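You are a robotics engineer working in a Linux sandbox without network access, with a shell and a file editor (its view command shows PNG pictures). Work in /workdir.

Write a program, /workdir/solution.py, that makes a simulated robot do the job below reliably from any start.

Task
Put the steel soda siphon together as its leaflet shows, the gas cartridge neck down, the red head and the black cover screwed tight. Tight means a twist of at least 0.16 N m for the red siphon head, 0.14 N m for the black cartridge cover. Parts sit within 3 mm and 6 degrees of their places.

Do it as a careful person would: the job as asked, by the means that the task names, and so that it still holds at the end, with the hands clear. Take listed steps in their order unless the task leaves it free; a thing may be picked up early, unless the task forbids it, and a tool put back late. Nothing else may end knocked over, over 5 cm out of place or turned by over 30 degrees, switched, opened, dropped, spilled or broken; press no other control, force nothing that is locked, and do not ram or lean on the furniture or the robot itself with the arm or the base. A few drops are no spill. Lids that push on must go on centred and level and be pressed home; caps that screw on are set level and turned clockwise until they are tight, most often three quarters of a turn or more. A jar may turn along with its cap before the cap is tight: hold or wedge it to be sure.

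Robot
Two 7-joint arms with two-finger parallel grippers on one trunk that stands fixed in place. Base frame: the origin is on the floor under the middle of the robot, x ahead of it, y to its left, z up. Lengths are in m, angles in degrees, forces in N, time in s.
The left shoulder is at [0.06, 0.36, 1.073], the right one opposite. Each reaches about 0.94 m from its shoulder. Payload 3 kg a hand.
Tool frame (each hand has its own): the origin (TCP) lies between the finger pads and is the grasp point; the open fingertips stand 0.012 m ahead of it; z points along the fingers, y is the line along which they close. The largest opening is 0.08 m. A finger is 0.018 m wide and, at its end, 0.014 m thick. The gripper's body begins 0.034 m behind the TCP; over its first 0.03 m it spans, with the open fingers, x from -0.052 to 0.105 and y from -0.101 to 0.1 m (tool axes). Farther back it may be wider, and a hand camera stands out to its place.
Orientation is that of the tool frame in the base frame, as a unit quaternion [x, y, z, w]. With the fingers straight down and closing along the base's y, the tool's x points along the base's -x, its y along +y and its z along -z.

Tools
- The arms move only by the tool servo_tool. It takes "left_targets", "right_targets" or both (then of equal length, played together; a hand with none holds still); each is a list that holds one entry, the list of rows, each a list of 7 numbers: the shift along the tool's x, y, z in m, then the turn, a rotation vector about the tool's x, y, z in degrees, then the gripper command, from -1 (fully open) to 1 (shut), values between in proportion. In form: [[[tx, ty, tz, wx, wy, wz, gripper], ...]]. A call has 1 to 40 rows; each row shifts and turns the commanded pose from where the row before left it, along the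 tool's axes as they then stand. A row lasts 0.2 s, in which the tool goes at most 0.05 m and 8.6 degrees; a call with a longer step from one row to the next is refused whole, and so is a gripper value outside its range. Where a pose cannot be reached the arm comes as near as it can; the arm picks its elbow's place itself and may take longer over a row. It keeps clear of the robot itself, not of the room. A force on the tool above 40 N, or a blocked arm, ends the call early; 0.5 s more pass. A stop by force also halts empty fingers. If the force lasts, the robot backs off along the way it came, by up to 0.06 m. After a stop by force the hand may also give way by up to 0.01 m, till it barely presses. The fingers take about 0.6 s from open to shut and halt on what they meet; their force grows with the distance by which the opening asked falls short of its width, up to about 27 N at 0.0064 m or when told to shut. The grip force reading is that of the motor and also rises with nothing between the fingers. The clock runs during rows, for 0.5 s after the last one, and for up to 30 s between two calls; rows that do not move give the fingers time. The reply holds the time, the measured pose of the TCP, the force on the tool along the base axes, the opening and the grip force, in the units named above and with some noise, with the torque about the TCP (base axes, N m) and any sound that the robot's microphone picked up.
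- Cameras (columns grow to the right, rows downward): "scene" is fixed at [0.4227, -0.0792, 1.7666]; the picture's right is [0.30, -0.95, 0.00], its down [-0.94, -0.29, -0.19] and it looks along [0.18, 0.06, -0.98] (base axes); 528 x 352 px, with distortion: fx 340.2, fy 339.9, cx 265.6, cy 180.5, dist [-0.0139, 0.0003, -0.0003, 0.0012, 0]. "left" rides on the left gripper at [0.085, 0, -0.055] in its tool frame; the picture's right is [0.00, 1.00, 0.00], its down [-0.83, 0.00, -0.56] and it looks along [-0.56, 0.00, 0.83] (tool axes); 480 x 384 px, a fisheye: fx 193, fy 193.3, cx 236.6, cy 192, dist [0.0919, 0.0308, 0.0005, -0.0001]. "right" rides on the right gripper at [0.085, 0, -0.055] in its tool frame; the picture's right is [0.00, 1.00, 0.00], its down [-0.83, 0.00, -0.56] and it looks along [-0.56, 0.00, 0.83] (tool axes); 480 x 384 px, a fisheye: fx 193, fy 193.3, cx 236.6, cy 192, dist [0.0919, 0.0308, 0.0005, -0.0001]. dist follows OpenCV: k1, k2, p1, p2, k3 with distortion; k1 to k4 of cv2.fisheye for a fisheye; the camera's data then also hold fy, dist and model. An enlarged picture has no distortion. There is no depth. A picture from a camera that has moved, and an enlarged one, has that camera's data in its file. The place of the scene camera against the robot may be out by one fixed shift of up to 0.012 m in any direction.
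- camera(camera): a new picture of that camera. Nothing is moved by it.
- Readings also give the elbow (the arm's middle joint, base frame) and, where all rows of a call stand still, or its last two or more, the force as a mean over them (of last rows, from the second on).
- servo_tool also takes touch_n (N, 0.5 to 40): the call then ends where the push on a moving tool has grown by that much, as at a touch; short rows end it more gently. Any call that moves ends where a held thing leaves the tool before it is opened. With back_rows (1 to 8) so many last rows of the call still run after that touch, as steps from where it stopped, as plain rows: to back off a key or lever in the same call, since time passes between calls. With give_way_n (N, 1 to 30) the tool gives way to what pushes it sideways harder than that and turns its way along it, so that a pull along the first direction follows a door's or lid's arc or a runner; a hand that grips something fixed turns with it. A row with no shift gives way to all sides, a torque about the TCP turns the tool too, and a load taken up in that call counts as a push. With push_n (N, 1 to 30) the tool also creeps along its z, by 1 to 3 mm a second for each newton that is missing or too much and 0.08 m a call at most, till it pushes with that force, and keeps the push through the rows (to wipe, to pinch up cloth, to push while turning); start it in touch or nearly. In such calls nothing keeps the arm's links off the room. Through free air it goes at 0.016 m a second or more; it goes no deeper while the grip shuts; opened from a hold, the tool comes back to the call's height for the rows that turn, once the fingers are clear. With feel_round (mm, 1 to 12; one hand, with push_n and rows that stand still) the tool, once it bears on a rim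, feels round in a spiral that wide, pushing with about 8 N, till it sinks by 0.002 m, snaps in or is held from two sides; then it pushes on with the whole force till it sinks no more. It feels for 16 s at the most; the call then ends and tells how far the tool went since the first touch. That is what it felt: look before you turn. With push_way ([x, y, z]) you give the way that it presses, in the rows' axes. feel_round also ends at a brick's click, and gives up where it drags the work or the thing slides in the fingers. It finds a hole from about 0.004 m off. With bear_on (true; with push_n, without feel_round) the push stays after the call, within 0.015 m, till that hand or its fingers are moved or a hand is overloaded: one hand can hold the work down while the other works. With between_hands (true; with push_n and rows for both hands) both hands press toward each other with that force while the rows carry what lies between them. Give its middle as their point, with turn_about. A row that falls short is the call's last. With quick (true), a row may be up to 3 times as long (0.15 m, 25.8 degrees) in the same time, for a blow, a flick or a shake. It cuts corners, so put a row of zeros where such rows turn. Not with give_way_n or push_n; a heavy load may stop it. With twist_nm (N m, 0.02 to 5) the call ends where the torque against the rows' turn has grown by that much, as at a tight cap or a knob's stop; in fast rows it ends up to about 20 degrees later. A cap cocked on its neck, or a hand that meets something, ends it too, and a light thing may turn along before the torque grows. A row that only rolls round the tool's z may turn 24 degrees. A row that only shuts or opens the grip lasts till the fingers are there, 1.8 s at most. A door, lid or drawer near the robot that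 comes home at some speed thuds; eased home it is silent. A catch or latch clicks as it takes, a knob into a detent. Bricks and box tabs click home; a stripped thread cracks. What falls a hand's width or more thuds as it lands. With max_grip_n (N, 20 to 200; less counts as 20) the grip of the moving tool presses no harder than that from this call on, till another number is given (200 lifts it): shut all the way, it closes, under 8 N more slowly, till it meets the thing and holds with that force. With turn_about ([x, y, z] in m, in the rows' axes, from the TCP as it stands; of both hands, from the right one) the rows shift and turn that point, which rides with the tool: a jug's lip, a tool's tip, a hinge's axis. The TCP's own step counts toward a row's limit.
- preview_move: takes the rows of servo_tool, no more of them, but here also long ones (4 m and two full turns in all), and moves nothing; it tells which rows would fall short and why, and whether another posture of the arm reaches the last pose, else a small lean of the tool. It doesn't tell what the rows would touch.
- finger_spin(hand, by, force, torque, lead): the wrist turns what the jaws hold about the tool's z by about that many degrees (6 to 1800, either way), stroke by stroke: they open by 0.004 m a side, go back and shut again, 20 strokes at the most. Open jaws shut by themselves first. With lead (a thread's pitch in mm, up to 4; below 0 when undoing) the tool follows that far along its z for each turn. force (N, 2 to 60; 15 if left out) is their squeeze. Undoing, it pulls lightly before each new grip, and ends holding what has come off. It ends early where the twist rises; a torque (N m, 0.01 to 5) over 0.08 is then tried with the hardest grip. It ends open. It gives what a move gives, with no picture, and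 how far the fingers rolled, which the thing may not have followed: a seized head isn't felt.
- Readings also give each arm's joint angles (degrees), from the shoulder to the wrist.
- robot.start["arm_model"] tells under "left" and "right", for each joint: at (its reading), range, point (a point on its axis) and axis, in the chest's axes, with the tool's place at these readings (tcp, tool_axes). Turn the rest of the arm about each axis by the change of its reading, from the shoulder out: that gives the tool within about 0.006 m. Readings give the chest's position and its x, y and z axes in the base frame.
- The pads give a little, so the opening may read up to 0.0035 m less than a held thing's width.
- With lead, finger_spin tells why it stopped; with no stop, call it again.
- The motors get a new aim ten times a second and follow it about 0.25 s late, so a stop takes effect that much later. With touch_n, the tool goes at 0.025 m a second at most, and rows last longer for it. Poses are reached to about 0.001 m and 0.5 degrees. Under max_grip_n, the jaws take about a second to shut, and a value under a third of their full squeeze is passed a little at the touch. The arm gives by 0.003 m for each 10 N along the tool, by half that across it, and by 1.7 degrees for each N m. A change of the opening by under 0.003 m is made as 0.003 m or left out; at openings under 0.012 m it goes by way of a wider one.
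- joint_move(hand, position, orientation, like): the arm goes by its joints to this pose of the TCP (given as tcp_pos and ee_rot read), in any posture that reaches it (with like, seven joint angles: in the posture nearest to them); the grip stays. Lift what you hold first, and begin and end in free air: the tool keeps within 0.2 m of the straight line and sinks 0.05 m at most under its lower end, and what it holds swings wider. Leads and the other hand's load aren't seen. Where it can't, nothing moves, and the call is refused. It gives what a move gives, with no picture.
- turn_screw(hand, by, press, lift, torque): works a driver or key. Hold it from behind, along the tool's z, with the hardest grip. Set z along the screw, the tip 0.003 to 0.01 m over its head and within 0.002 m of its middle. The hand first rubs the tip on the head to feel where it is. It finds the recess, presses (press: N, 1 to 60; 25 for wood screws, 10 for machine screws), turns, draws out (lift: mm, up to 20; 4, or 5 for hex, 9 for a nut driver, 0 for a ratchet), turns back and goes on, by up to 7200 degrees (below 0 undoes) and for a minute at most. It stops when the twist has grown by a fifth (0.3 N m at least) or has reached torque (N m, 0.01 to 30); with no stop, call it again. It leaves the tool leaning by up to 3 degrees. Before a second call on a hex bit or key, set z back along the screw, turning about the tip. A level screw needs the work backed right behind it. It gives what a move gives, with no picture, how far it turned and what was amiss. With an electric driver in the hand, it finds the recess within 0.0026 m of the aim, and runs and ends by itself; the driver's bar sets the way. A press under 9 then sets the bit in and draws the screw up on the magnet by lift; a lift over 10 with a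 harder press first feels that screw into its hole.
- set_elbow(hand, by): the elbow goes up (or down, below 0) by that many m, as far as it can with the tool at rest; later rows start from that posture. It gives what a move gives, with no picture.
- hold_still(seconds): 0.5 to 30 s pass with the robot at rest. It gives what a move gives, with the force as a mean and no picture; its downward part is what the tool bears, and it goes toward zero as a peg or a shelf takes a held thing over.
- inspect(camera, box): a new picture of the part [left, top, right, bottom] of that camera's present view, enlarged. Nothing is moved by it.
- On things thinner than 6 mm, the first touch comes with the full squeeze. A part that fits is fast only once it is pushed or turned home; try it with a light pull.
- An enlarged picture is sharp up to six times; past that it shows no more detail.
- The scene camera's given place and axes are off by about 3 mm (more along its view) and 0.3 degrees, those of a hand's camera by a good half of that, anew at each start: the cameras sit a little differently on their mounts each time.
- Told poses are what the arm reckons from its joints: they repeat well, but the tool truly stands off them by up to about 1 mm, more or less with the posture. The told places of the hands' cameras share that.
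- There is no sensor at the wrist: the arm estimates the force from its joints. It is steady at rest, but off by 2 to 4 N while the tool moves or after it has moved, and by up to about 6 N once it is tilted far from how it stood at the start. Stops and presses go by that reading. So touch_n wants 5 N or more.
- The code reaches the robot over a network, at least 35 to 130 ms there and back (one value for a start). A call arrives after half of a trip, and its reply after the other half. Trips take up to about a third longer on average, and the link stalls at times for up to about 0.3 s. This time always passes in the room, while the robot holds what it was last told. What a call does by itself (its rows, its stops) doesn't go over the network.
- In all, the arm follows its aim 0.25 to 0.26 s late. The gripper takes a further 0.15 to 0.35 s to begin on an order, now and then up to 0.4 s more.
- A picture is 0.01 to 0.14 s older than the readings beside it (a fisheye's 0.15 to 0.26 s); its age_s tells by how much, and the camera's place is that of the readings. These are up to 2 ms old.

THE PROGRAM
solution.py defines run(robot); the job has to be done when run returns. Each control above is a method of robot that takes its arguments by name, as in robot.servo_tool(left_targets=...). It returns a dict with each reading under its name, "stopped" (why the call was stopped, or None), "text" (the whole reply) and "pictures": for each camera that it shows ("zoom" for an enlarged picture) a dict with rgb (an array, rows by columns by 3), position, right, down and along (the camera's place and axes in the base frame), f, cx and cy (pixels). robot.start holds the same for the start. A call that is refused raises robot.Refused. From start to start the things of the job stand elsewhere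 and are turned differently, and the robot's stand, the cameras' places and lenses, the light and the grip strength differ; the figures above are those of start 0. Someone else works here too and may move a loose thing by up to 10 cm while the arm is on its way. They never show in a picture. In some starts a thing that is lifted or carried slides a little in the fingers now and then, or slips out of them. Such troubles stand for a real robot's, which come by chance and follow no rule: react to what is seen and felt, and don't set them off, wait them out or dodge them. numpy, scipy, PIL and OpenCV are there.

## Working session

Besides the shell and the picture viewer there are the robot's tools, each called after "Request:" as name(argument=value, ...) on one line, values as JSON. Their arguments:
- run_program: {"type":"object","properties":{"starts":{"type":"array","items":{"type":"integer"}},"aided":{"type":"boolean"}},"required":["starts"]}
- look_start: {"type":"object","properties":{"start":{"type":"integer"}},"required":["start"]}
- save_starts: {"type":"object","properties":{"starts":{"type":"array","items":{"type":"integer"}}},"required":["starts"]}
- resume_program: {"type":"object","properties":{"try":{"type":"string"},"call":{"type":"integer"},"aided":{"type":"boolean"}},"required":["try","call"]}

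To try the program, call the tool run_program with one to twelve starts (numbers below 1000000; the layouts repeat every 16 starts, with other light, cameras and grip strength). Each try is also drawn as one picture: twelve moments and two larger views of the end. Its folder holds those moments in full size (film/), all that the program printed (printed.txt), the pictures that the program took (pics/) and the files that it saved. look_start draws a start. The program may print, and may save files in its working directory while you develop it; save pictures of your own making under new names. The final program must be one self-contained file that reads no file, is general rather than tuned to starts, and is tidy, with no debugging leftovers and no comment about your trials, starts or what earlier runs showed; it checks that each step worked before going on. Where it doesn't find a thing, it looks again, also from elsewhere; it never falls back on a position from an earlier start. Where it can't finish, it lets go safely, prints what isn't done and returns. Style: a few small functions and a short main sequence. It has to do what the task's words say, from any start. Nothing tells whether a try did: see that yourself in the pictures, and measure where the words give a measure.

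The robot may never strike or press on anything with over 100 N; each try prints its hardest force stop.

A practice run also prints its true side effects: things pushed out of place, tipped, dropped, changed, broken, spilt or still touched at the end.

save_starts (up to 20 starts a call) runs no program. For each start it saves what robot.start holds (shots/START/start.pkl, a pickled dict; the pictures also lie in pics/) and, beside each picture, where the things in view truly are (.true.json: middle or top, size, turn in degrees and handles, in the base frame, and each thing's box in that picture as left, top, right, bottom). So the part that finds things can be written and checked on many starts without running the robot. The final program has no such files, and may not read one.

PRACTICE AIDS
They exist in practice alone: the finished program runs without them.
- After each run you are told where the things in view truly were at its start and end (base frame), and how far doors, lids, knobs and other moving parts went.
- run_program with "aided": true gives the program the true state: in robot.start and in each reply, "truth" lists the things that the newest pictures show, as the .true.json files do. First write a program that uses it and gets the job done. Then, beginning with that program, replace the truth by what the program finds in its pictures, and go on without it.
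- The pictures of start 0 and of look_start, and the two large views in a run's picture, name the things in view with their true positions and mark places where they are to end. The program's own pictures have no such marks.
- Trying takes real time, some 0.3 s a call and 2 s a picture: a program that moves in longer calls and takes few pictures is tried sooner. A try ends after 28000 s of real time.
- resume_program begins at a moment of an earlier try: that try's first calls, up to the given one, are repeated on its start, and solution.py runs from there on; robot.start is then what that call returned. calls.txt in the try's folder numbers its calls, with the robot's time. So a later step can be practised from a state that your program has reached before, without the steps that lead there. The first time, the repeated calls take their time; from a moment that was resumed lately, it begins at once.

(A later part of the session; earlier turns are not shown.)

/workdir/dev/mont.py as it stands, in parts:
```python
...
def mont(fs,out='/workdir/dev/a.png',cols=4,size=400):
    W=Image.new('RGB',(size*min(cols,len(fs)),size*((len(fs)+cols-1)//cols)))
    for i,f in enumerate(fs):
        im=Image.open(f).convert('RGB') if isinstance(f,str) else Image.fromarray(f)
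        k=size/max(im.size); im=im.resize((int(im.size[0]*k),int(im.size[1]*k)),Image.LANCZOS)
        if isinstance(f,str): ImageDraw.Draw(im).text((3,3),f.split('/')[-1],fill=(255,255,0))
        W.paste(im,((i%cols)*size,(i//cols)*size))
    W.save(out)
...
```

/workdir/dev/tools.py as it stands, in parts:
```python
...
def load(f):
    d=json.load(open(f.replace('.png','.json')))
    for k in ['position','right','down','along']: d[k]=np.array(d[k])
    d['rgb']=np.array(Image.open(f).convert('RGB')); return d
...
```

```bash
cd /workdir && cat dev/aided.py dev/m1.py dev/m3.py dev/exp3.py dev/mk.sh dev/mkr.sh dev/fake.py dev/t4.py dev/tools.py dev/mont.py
```

```text
# ---------------- DEV helpers
import pickle, time
np.set_printoptions(suppress=True,precision=2,linewidth=200)
NAMES={'steel siphon flask':FLASK,'white level sleeve':SLEEVE,'blue riser tube':TUBE,'siphon gasket':GASKET,'brass gas valve':VALVE,'gas cartridge':CARTRIDGE,'red siphon head':HEAD,'black cartridge cover':COVER}
def true_thing(t):
    part=NAMES[t['name']]; c=np.array(t['centre'])
    if t['tilt']<45: return Thing(part,shift(c-UP*part.length/2))
    a=heading(t['yaw']-90*(part is HEAD)); return Thing(part,frame(c-a*part.length/2,a,UP))
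def true_fixtures(T):
    fx=[Block(shift(0.9,0,0.64),(0.44,0.7,0.1),0)]
    P=lambda n:shift(np.array(T[n]['centre'])*[1,1,0]+TABLE*UP)@turn(UP,T[n]['yaw'])
    if 'tube holder' in T: fx+=[Block(P('tube holder'),(0.021,0.056,0.14),0),Block(P('tube holder'),(0.04,0.065,0.012),0)]
    if 'baking tray' in T: fx+=[Block(P('baking tray'),(0.065,0.135,0.035),0)]
    if 'cartridge holder' in T: fx+=[Block(P('cartridge holder'),(0.025,0.025,0.026),0)]
    if 'soda siphon leaflet' in T: fx+=[Block(P('soda siphon leaflet')@shift(0,-0.0965,0)@turn(X,-25)@shift(0,0.05,0.15),(0.21,0.05,0.15),0)]
    return fx
def true_world(job,T):
    job.fixtures=true_fixtures(T)
    for n,p in NAMES.items():
        if n in T and p is not FLASK and p not in [t.part for t in job.stack]: job.loose[p]=true_thing(T[n])
    if not job.stack: job.stack=[true_thing(T['steel siphon flask'])]
LOG=[]
_fit=fit
def fit(view,things,pivot,doubt,others=()):
    out,q=_fit(view,things,pivot,doubt,others)
    name=lambda ts:[(getattr(t.part,'name','fingers'),t.pose) for t in ts]
    LOG.append(dict(pic=view.lens,offset=(inverse(view.tool)@view.pose@inverse(CAMERA))[:3,3],shade=[tuple(b) for b in view.shade],things=name(things),pivot=pivot,doubt=doubt,others=name(others),out=name(out),support=q))
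    c=inverse(pivot)@out[0].pose@inverse(things[0].pose)@pivot
    print(f"    fit#{len(LOG)-1} {name(things)[-1][0]} x{len(things)} q={q:.2f}",np.round(c[:3,3]*1000,1),np.round(Rotation.from_matrix(c[:3,:3]).as_rotvec(degrees=True),1))
    return out,q
def dump(): pickle.dump(LOG,open('log.pkl','wb'))
BYNAME={p.name:p for p in NAMES.values()}
class Proxy:
    def __init__(s,robot,start=None,n=0): s._r=robot; s.start=start or robot.start; s.Refused=robot.Refused; s.n=n; s.T={t['name']:t for t in s.start.get('truth',[])}; s.states={}
    def __getattr__(s,k):
        def call(**kw):
            s.n+=1; r=getattr(s._r,k)(**kw); s.last=r
            s.T.update({t['name']:t for t in r.get('truth',[]) or []})
            return r
        return call
def checkpoint(job,tag):
    r=job.robot; pk=lambda t:t and (t.part.name,t.pose)
    st=dict(r.start); st['pictures']={k:dict(p,rgb=np.zeros((1,1,3),np.uint8)) for k,p in st['pictures'].items()}
    r.states[tag]=dict(n=r.n,start=st,arms=[(a.offset,a.grip,pk(a.held)) for a in job.arms],loose=[pk(t) for t in job.loose.values()],stack=[pk(t) for t in job.stack],fixtures=[tuple(b) for b in job.fixtures],T=r.T)
    pickle.dump(r.states,open('states.pkl','wb')); print(f'@{tag} call {r.n}')
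def restore(robot):
    import base64
    s=pickle.loads(base64.b64decode(STATE)); job=Job(Proxy(robot,s['start'],s['n'])); un=lambda t:t and Thing(BYNAME[t[0]],t[1]); job.robot.T=s['T']
    r=job.robot.hold_still(seconds=0.5)
    for a,(o,g,h) in zip(job.arms,s['arms']): a.offset,a.grip,a.held=o,g,un(h); a.read(r)
    job.loose={BYNAME[t[0]]:un(t) for t in s['loose']}; job.stack=[un(t) for t in s['stack']]; job.fixtures=[Block(*b) for b in s['fixtures']]
    return job
def gather(job):
    for c in ('scene','left','right'): job.robot.camera(camera=c)
    return job.robot.T
def tell(job,*parts):
    job.robot.camera(camera='scene')
    print('   TRUE',*[f"{p.name[-6:]} {job.robot.T[n]['centre']} yaw {job.robot.T[n]['yaw']} tilt {job.robot.T[n]['tilt']};" for n,p in NAMES.items() if p in parts])
def run(robot):
    job=Job(Proxy(robot)); true_world(job,job.robot.T)
    try:
        for a in job.arms: a.calibrate()
        job.park(*job.arms)
        true_world(job,gather(job))
        for part in ORDER[:3]:
            job.place(job.pick(part)); tell(job,FLASK,part)
    except Trouble as e: print('TROUBLE',e)
    finally: dump()
def carry(job,arm,pose,d,width):
    ways=visits(pose[None],Thing(GASKET,np.eye(4)),0.91)
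    paths,costs=arm.chain.follow(ways[:,:4],hand_spheres(0.08),job.fixtures[:1]); print(costs)
    job.use(arm,paths[0,0]); arm.jaws(0.07); arm.move(pose,speed=0.05,touch_n=8); arm.jaws(0); print('gap',arm.gap)
    arm.move(shift(0,0,0.008)@pose,speed=0.02,touch_n=20); print(arm.stopped,arm.reply[arm.name+'_force'],(arm.pose-pose)[:3,3])
    if not arm.stopped:
        arm.move(shift(d+0.008*UP)@pose,speed=0.05)
        arm.move(shift(d-0.003*UP)@pose,speed=0.02,touch_n=7); print(arm.stopped,arm.gap)
    arm.jaws(0.07); arm.move(shift(0,0,0.08)@arm.pose)
def run(robot):
    job=Job(Proxy(robot)); true_world(job,job.robot.T)
    try:
        job.park(*job.arms)
        true_world(job,gather(job)); T=job.robot.T
        carry(job,job.arms[1],frame(job.stack[0].pose[:3,3]+0.1625*UP,-UP,-X),np.array([-0.11,-0.02,0]),0.031)
        h=T['tube holder']
        carry(job,job.arms[0],frame((*h['centre'][:2],0.878),-UP,-heading(h['yaw']+90)),np.array([-0.03,-0.025,0]),0.04)
    except Trouble as e: print('TROUBLE',e)
def zoomP(a,P):
    c=a.pose@CAM; p=dict(a.lens,position=c[:3,3],right=c[:3,0],down=c[:3,1],along=c[:3,2]); u=project(p,P)
    box=np.clip([*u.min(0),*u.max(0)],0,[480,384,480,384]).round().astype(int).tolist()
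    return a.robot.inspect(camera=a.name,box=box)
def run(robot):
    import pickle
    L,R=Arm(robot,'left'),Arm(robot,'right')
    room=[Block(shift(0.7,0,0.64),(1,1,0.27),0),Block(shift(1.1,0,0.8),(0.2,1,0.25),0)]
    T={t['name']:t for t in robot.start['truth']}; rng=np.random.default_rng(int(robot.start['left_tcp_pos'][0]*1e4))
    out={}
    for k,(x,y) in enumerate([(0.56,0.2),(0.86,0.2)]):
        for a,sg in ((L,1),(R,-1)) if k or L.pose[1,3]<0.19 else ((R,-1),(L,1)):
            eye=np.array([x,sg*y+0.03,1.14]); tgt=np.array([0.71,0.03+sg*0.05,0.74])
            poses=np.array([frame(eye,tgt-eye)@turn(UP,r)@turn(Y,14)@shift(-0.085,0,0.055) for r in range(0,360,20)])
            o=L if a is R else R
            paths,cost=a.chain.follow(poses[:,None],a.hand(),room+o.blocks())
            a.travel(paths[cost.argmin(),0],room+o.blocks())
        for a in (L,R):
            r=robot.camera(camera=a.name); T.update({t['name']:t for t in r['truth']}); out[k,a.name,'raw']=r['pictures'][a.name]; out[k,a.name,'pose']=a.pose
        if k==1:
            for a in (L,R):
                for n in ['steel siphon flask','white level sleeve','blue riser tube','siphon gasket','brass gas valve','gas cartridge','red siphon head','black cartridge cover']:
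                    if n in T:
                        P=np.array(T[n]['centre'])+rng.normal(size=3)*0.003; rad=max(T[n]['size'])/2+0.02
                        out[k,a.name,n]=zoomP(a,P+rad*np.vstack([np.eye(3),-np.eye(3)]))['pictures']['zoom']
    for a in (L,R):
        a.jaws(0.03); out['cal',a.name]=zoom(a,a.pose[:3,3],0.035); out['calpose',a.name]=(a.pose,a.gap)
    out['truth']=T
    pickle.dump(out,open('data.pkl','wb'))
#!/bin/bash
cd /workdir; cat "$@" > solution.py
#!/bin/bash
# mkr.sh run tag script
cd /workdir; cat src/[a-g]_*.py dev/aided.py > solution.py
python3 - "$1" "$2" >> solution.py <<'P'
import sys,pickle,glob,base64
s=pickle.load(open(glob.glob(f'/workdir/runs/{sys.argv[1]}*/states.pkl')[0],'rb'))[sys.argv[2]]
print('STATE=',base64.b64encode(pickle.dumps(s))); print('call',s['n'],file=sys.stderr)
P
cat "$3" >> solution.py
import pickle, json, numpy as np
class Fake:
    class Refused(Exception): pass
    def __init__(s,n): s.start=pickle.load(open(f'/workdir/shots/{n}/start.pkl','rb'))
def truth(n):
    th={}
    for c in ['scene','left','right']:
        for t in json.load(open(f'/workdir/shots/{n}/pics/000_{c}.true.json'))['things']: th[t['name']]=t
    return th
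from vis import *
from fake import Fake,truth
import io,contextlib
for n in map(int,sys.argv[1:]):
    job=Job(Fake(n)); T=truth(n); true_world(job,T); t=time.time(); line=''
    for part in ORDER:
        if part not in job.loose: line+=f' {part.name[-4:]}:unseen'; job.stack.append(Thing(part,job.seat(part))); continue
        o=io.StringIO()
        try:
            with contextlib.redirect_stdout(o): job.plan(job.loose[part],job.seat(part))
            w=o.getvalue().split(); line+=f' {part.name[-4:]}:{w[-5][0]}{w[-3]}/{w[-1]}'
        except Trouble as e: line+=f' {part.name[-4:]}:NONE'
        del job.loose[part]; job.stack.append(Thing(part,job.seat(part)))
    print(n,line,round(time.time()-t),flush=True)
import json,glob,sys
import numpy as np, cv2
from PIL import Image
sys.path.insert(0,'/workdir/dev')
from base0 import project,unit
from mont import mont
def load(f):
    d=json.load(open(f.replace('.png','.json')))
    for k in ['position','right','down','along']: d[k]=np.array(d[k])
    d['rgb']=np.array(Image.open(f).convert('RGB')); return d
def rect(pic,o,u,v,half,n=600,grid=0.005,gain=1.0):
    s=np.linspace(-half,half,n); U,V=np.meshgrid(s,-s)
    P=np.asarray(o)+U[...,None]*np.asarray(u,float)+V[...,None]*np.asarray(v,float)
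    q=project(pic,P.reshape(-1,3)).reshape(n,n,2).astype(np.float32)
    im=cv2.remap(pic['rgb'],q[...,0],q[...,1],cv2.INTER_CUBIC)
    im=(255*np.clip(im/255*gain,0,1)**0.8).astype(np.uint8)
    if grid:
        ov=im.copy()
        for k in range(-int(half/grid),int(half/grid)+1):
            x=int(round((k*grid+half)/2/half*(n-1)))
            c=(255,255,0) if k==0 else (0,255,255) if k%2==0 else (0,140,0)
            cv2.line(ov,(x,0),(x,n),c,1); cv2.line(ov,(0,x),(n,x),c,1)
        im=cv2.addWeighted(im,0.7,ov,0.3,0)
    return im
def side(pic,o,axis,half,**k):
    axis=unit(axis); u=unit(np.cross(np.asarray(o)-pic['position'],axis)); return rect(pic,o,u,axis,half,**k)
import sys,glob
from PIL import Image, ImageDraw
def mont(fs,out='/workdir/dev/a.png',cols=4,size=400):
    W=Image.new('RGB',(size*min(cols,len(fs)),size*((len(fs)+cols-1)//cols)))
    for i,f in enumerate(fs):
        im=Image.open(f).convert('RGB') if isinstance(f,str) else Image.fromarray(f)
        k=size/max(im.size); im=im.resize((int(im.size[0]*k),int(im.size[1]*k)),Image.LANCZOS)
        if isinstance(f,str): ImageDraw.Draw(im).text((3,3),f.split('/')[-1],fill=(255,255,0))
        W.paste(im,((i%cols)*size,(i//cols)*size))
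    W.save(out)
if __name__=='__main__':
    mont(sys.argv[3:],cols=int(sys.argv[1]),size=int(sys.argv[2]))
```

```bash
cd /workdir && cat dev/t13.py dev/t14.py dev/r10.py dev/vis.py dev/showfits.py; ls shots; ls runs; cat shots/0/pics/*scene*.true.json | head -c 3500
```

```text
from vis import *
rows=[]
gx,gy=np.meshgrid(np.arange(1.02,0.45,-0.0015),np.arange(0.42,-0.38,-0.0015),indexing='ij'); P=np.stack([gx,gy,0*gx+TABLE+0.01],-1)
for n in (16,19,21,22):
    D=pickle.load(open(f'/workdir/runs/010_start{n}/data.pkl','rb')); F=[]
    for k in [k for k in D if k[-1]=='raw']:
        v=View(D[k]); L=np.log(cv2.GaussianBlur(v.rgb,None,0.6)+8); f=L@np.array([[1/3,1/3,1/3],[1,-1,0],[-.5,-.5,1]]).T
        w=sample(f.astype(np.float32),v.project(P)); ok=sample(v.rgb,v.project(P)).sum(-1)>12
        m=np.median(w[100:330,120:420].reshape(-1,3),0); print(n,k[:2],m); w=w-m; w[~ok]=np.nan; F.append(w)
    M=np.nan_to_num(np.nanmedian(F,0)); S=np.nan_to_num(np.nanmean(F,0))
    rows.append(np.hstack([np.clip(128+a,0,255) for a in (M[...,0]*150,M[...,1]*800,M[...,2]*400)]))
cv2.imwrite('a.png',np.vstack(rows).astype(np.uint8))
from vis import *
from collections import defaultdict
S=defaultdict(list)
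gx,gy=np.meshgrid(np.arange(0.58,0.86,0.01),np.arange(-0.15,0.2,0.01),indexing='ij'); G=np.stack([gx,gy,0*gx+TABLE],-1)
for n in range(16,24):
    D=pickle.load(open(f'/workdir/runs/010_start{n}/data.pkl','rb')); T=D['truth']; th={p:true_thing(T[k]) for k,p in NAMES.items() if k in T}
    for k in [k for k in D if k[-1]=='raw']:
        v=View(D[k]); L=np.log(cv2.GaussianBlur(v.rgb,None,0.6)+8); f=(L@np.array([[1/3,1/3,1/3],[1,-1,0],[-.5,-.5,1]]).T).astype(np.float32)
        f-=np.median(sample(f,v.project(G)).reshape(-1,3),0); f=np.dstack([f[...,0],f[...,1]*.45-f[...,2]*.89,f[...,1]*.89+f[...,2]*.45])
        at=lambda P:sample(f,v.project(np.array(P)[None]))[0]
        for name,p,pt in (('sleeve',SLEEVE,(0.012,0,.048)),('tube',TUBE,(0,0,.13)),('gasket',GASKET,(.011,0,.006)),('head',HEAD,(0,0,.022)),('collar',HEAD,(0,0,.055)),('valve',VALVE,(0,0,.02)),('cart60',CARTRIDGE,(0,0,.061)),('cart50',CARTRIDGE,(0,0,.05)),('cart35',CARTRIDGE,(0,0,.035)),('cover',COVER,(0,0,.04)),('shoulder',FLASK,(0,0,.135))):
            if p in th: S[name].append(at(apply(th[p].pose,np.array([pt]))[0]))
        c=th[FLASK].pose[:3,3]; S['foot'].append(at(c+0.035*unit((v.eye-c)*[1,1,0])+0.012*UP))
        S['holder'].append(at([*T['tube holder']['centre'][:2],0.88])); S['cholder'].append(at(np.array([*T['cartridge holder']['centre'][:2],0.75])+[.017,.017,0]))
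        S['table']+=list(sample(f,v.project(G[::4,::4])).reshape(-1,3))
for k,a in S.items(): print(f'{k:9s}',*[np.percentile(np.array(a)[:,i],[10,25,50,75,90]) for i in range(3)])
def yaws(job):
    job.robot.camera(camera='scene'); T=job.robot.T; f,h,c=T['steel siphon flask'],T['red siphon head'],T['black cartridge cover']
    return f['yaw'],f['tilt'],h['yaw'],c['yaw'],c['foot_top_z'][0],c['tilt']
def run(robot):
    job=restore(robot); arm=job.arms[1]; part=COVER
    try:
        above = shift(0, 0, job.top() - part.seat + 0.012)
        arm.move(job.aligned(arm, job.seat(part) @ above), speed=0.05)
        job.see_load(arm)
        v=arm.look(outline(job.stack[-1:]))
        (seen,),q=fit(v,job.stack[-1:],shift(middle(job.stack[-1])),(2,2,1.5,1,1,.01),job.stack[:-1]+[Thing(part,v.tool@arm.held.pose)])
        goal=shift(*(arm.pose@inverse(v.tool)@seen.pose@shift(0,0,0.04))[:2,3],TABLE+part.seat)
        pose=job.aligned(arm,goal)
        arm.move(shift(0,0,0.04)@pose,speed=0.02,touch_n=7); print((arm.pose-pose)[:3,3]*1000,arm.stopped)
        job.see_mounted(arm,HEAD,1.5)
        arm.move(shift(0,0,-0.004)@pose,speed=0.02,touch_n=7); print((arm.pose-pose)[:3,3]*1000,arm.stopped,yaws(job))
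        arm.servo([[0]*6]*6,push_n=10,push_way=(-arm.pose[2,:3]).tolist()); print((arm.pose-pose)[:3,3]*1000,arm.stopped,yaws(job))
        arm.servo([[0]*6]*6,push_n=1,push_way=(-arm.pose[2,:3]).tolist())
        arm.jaws(opening(part)); arm.held=None
        arm.move(arm.pose @ shift(0, 0, -BACK), speed=0.05); print(yaws(job))
        job.stack.append(true_thing(job.robot.T['black cartridge cover']))
        checkpoint(job,'cover set')
        th=job.stack[-1]; poses=th.pose@SPINS@grasp(part,0)
        ways=visits(poses,Thing(part,inverse(grasp(part,0))),job.ceiling())
        paths,costs=arm.chain.follow(ways[:,:4],hand_spheres(opening(part)),job.fixtures)
        k=np.argmin(np.abs(paths[:,0,6]-95)+1000*(costs>50))
        job.travel(arm,paths[k,0]); arm.move(ways[k,2],speed=0.05)
        pose=job.see_mounted(arm,part,1.5)@inverse(th.pose)@poses[k]
        arm.move(pose,speed=0.025,touch_n=8); arm.jaws(0); print('gap',arm.gap,arm.q)
        checkpoint(job,'cover gripped')
        P=lambda t:print(t,(arm.pose-pose)[:3,3]*1000,arm.q[6],arm.gap,arm.reply['right_force'],arm.reply['right_torque'][2],arm.stopped,yaws(job))
        for s in range(5):
            for k in range(3):
                arm.servo([[0,0,0,0,0,9]]*10,push_n=18); P(k); y=job.robot.T['steel siphon flask']['yaw']
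                if abs(y-147)>20: break
            t=arm.reply['right_torque'][2]; z=arm.pose[2,3]
            arm.jaws(0.05); print('twist',t-arm.reply['right_torque'][2])
            arm.move(shift(0,0,0.02)@arm.pose,speed=0.05)
            if abs(y-147)>20: break
            arm.servo([[0,0,0,0,0,-18]]*15)
            arm.move(frame((*pose[:2,3],z),-UP,arm.pose[:3,0]),speed=0.03); arm.jaws(0)
        arm.move(shift(0,0,0.04)@arm.pose,speed=0.05); job.stack[-1]=true_thing(job.robot.T['black cartridge cover']); job.see_mounted(arm,part,1.5)
    except Trouble as e: print('TROUBLE',e)
    finally: dump(); print(yaws(job)); print(job.robot.T['black cartridge cover']); checkpoint(job,'end')
import sys,pickle,glob,time,re,os; sys.path[:0]=['/workdir/dev']
from mont import mont
for f in sorted(glob.glob('/workdir/src/[a-g]_*.py')): exec(compile(open(f).read(),f,'exec'))
_plain=fit
exec(compile(open('/workdir/dev/aided.py').read(),'aided','exec')); fit=_plain
BY={p.name:p for p in NAMES.values()}; BY['fingers']=Fingers()
def draw(view,things,others=(),gain=1.3):
    im=(255*np.clip(view.rgb/255*gain,0,1)**0.8).astype(np.uint8).copy()
    for th in things:
        P,_=th.part.edges(apply(inverse(th.pose),view.eye[None])[0],0.0012); P=apply(th.pose,P); P=P[~view.hidden(P,[*things,*others])]
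        for u in view.project(P): cv2.circle(im,(int(u[0]*16),int(u[1]*16)),12,(0,255,0),-1,cv2.LINE_AA,4)
    return im
centre=middle
def loadpic(f):
    import json; from PIL import Image
    d=json.load(open(f.replace('.png','.json'))); d['rgb']=np.array(Image.open(f).convert('RGB')); return d
def entry(e):
    v=View(e['pic'],e['offset']); v.shade=[Block(*b) for b in e['shade']]; T=lambda k:[Thing(BY[n],p) for n,p in e[k]]
    return v,T('things'),T('out'),T('others')
def runlog(r): return pickle.load(open(glob.glob(f'/workdir/runs/{r}*/log.pkl')[0],'rb'))
from vis import *
L=runlog(sys.argv[1]); idx=[int(a) for a in sys.argv[2:]] or range(len(L)); ims=[]
for i in idx:
    v,th,out,oth=entry(L[i]); im=draw(v,out,oth); cv2.putText(im,f"{i} q={L[i]['support']:.2f}",(5,25),0,0.8,(255,255,0),2); ims.append(im)
n=len(ims); mont(ims,cols=4 if n<=12 else 6,size=480 if n<=8 else 400 if n<=12 else 320)
0
1
10
11
12
13
14
15
2
3
4
5
6
7
8
9
002_start9
003_start0
004_start0
005_start0
006_start0
007_start9
008_start0
009_start1
009_start4
010_start16
010_start17
010_start18
010_start19
010_start20
010_start21
010_start22
010_start23
011_start16
012_start16
013_start14
014_start14
015_start14
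016_start14
017_start14
018_start14
019_start14
020_start14
021_start14
022_start14
023_start14
024_start14
025_start14
026_start14
027_start14
028_start14
029_start14
030_start14
031_start14
032_start14
033_start14
034_start14
035_start14
{"time_s": 0.0, "things": [{"name": "steel siphon flask", "centre": [0.619, -0.069, 0.822], "size": [0.08, 0.08, 0.165], "yaw": 106.0, "tilt": 0, "foot_top_z": [0.74, 0.905], "box": [266, 163, 293, 195]}, {"name": "white level sleeve", "centre": [0.736, 0.046, 0.864], "size": [0.03, 0.028, 0.048], "yaw": -88.0, "tilt": 0, "foot_top_z": [0.84, 0.888], "box": [248, 115, 259, 126]}, {"name": "blue riser tube", "centre": [0.792, 0.048, 0.824], "size": [0.03, 0.03, 0.139], "yaw": -88.0, "tilt": 0, "foot_top_z": [0.755, 0.894], "box": [254, 97, 265, 108]}, {"name": "siphon gasket", "centre": [0.758, -0.229, 0.744], "size": [0.03, 0.028, 0.008], "yaw": 133.0, "tilt": 0, "foot_top_z": [0.74, 0.748], "box": [337, 150, 347, 160]}, {"name": "brass gas valve", "centre": [0.541, -0.176, 0.756], "size": [0.018, 0.018, 0.032], "yaw": 177.0, "tilt": 0, "foot_top_z": [0.74, 0.772], "box": [304, 213, 310, 219]}, {"name": "gas cartridge", "centre": [0.618, 0.142, 0.773], "size": [0.018, 0.018, 0.066], "yaw": -106.0, "tilt": 0, "foot_top_z": [0.74, 0.806], "box": [208, 156, 216, 164]}, {"name": "red siphon head", "centre": [0.788, -0.126, 0.76], "size": [0.098, 0.042, 0.064], "yaw": 85.0, "tilt": 90, "foot_top_z": [0.723, 0.797], "box": [298, 124, 325, 147]}, {"name": "black cartridge cover", "centre": [0.538, -0.056, 0.756], "size": [0.032, 0.032, 0.078], "yaw": -92.0, "tilt": 90, "foot_top_z": [0.74, 0.772], "box": [254, 197, 281, 215]}, {"name": "empanada", "centre": [0.597, 0.275, 0.759], "size": [0.096, 0.048, 0.03], "yaw": -86.0, "tilt": 0, "foot_top_z":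 [0.744, 0.774], "box": [161, 148, 185, 166]}, {"name": "empanada", "centre": [0.68, 0.275, 0.759], "size": [0.097, 0.048, 0.03], "yaw": -93.0, "tilt": 0, "foot_top_z": [0.744, 0.774]}, {"name": "baking tray", "centre": [0.675, 0.275, 0.745], "size": [0.125, 0.27, 0.01], "yaw": -90.0, "tilt": 0, "foot_top_z": [0.74, 0.75], "box": [155, 90, 212, 179]}, {"name": "empanada", "centre": [0.763, 0.275, 0.759], "size": [0.096, 0.048, 0.03], "yaw": -88.0, "tilt": 0, "foot_top_z": [0.744, 0.774], "box": [172, 100, 202, 118]}, {"name": "tube holder", "centre": [0.764, 0.047, 0.81], "size": [0.08, 0.13, 0.14], "yaw": -88.0, "tilt": 0, "foot_top_z": [0.74, 0.88], "box": [240, 92, 275, 151]}, {"name": "empanada box inner wall", "centre": [0.675, 0.393, 0.741], "handles": [[0.675, 0.379, 0.741]], "moves": "turns", "axis": [-1.0, 0.0, 0.0], "pivot": [0.675, 0.415, 0.741], "now": 0.0, "shut_open": [90.0, 0.0], "box": [151, 93, 163, 104]}, {"name": "empanada box wall top", "centre": [0.675, 0.418, 0.741], "moves": "turns", "axis": [-1.0, 0.0, 0.0], "pivot": [0.675, 0.422, 0.741], "now": -0.0, "shut_open": [90.0, 0.0]}, {"name": "empanada box left front ear", "centre": [0.546, 0.442, 0.741], "handles": [[0.555, 0.419, 0.741]], "moves": "turns", "axis": [-1.0, 0.0, 0.0], "pivot": [0.545, 0.47, 0.741], "now": -0.0, "shut_open": [90.0, 0.0]}]}
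```

View /workdir/start0/pics/000_scene.png

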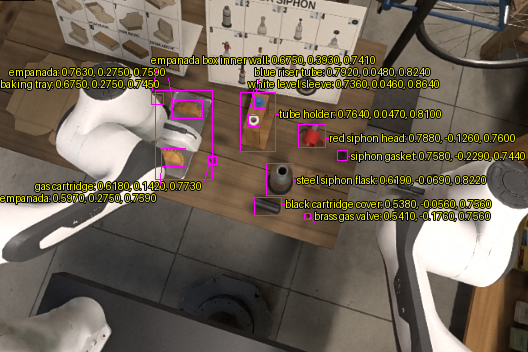

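```bash
cd /workdir/dev && cat > t15.py <<'E'
from vis import *
D=pickle.load(open(f'/workdir/runs/010_start{sys.argv[1]}/data.pkl','rb'))
ims=[np.clip(255*(D[k]['rgb']/255*1.2)**0.8,0,255).astype(np.uint8) for k in D if k[-1]=='raw']
mont(ims,cols=2,size=800)
E
python3 t15.py 19; python3 - <<'E'
import pickle
for n in range(16,24):
    D=pickle.load(open(f'/workdir/runs/010_start{n}/data.pkl','rb'))
    print(n,[k for k in D['truth'] if 'empanada' not in k])
print([k for k in D])
E
```

```text
16 ['steel siphon flask', 'white level sleeve', 'blue riser tube', 'siphon gasket', 'brass gas valve', 'gas cartridge', 'red siphon head', 'black cartridge cover', 'tube holder', 'cartridge holder', 'baking tray', 'soda siphon leaflet']
17 ['steel siphon flask', 'white level sleeve', 'blue riser tube', 'siphon gasket', 'brass gas valve', 'gas cartridge', 'red siphon head', 'black cartridge cover', 'tube holder', 'baking tray', 'cartridge holder', 'soda siphon leaflet']
18 ['steel siphon flask', 'white level sleeve', 'blue riser tube', 'siphon gasket', 'brass gas valve', 'gas cartridge', 'red siphon head', 'black cartridge cover', 'baking tray', 'cartridge holder', 'tube holder', 'soda siphon leaflet']
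19 ['steel siphon flask', 'white level sleeve', 'blue riser tube', 'siphon gasket', 'brass gas valve', 'gas cartridge', 'red siphon head', 'black cartridge cover', 'tube holder', 'cartridge holder', 'baking tray', 'soda siphon leaflet']
20 ['steel siphon flask', 'white level sleeve', 'blue riser tube', 'siphon gasket', 'brass gas valve', 'gas cartridge', 'red siphon head', 'black cartridge cover', 'cartridge holder', 'tube holder', 'baking tray', 'soda siphon leaflet']
21 ['steel siphon flask', 'white level sleeve', 'blue riser tube', 'siphon gasket', 'brass gas valve', 'gas cartridge', 'red siphon head', 'black cartridge cover', 'tube holder', 'baking tray', 'cartridge holder', 'soda siphon leaflet']
22 ['steel siphon flask', 'white level sleeve', 'blue riser tube', 'siphon gasket', 'brass gas valve', 'gas cartridge', 'red siphon head', 'black cartridge cover', 'cartridge holder', 'tube holder', 'baking tray', 'soda siphon leaflet']
23 ['steel siphon flask', 'white level sleeve', 'blue riser tube', 'siphon gasket', 'brass gas valve', 'gas cartridge', 'red siphon head', 'black cartridge cover', 'tube holder', 'cartridge holder', 'baking tray', 'soda siphon leaflet']
[(0, 'left', 'raw'), (0, 'left', 'pose'), (0, 'right', 'raw'), (0, 'right', 'pose'), (1, 'left', 'raw'), (1, 'left', 'pose'), (1, 'right', 'raw'), (1, 'right', 'pose'), (1, 'left', 'steel siphon flask'), (1, 'left', 'white level sleeve'), (1, 'left', 'blue riser tube'), (1, 'left', 'siphon gasket'), (1, 'left', 'brass gas valve'), (1, 'left', 'gas cartridge'), (1, 'left', 'red siphon head'), (1, 'left', 'black cartridge cover'), (1, 'right', 'steel siphon flask'), (1, 'right', 'white level sleeve'), (1, 'right', 'blue riser tube'), (1, 'right', 'siphon gasket'), (1, 'right', 'brass gas valve'), (1, 'right', 'gas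 cartridge'), (1, 'right', 'red siphon head'), (1, 'right', 'black cartridge cover'), ('cal', 'left'), ('calpose', 'left'), ('cal', 'right'), ('calpose', 'right'), 'truth']
```

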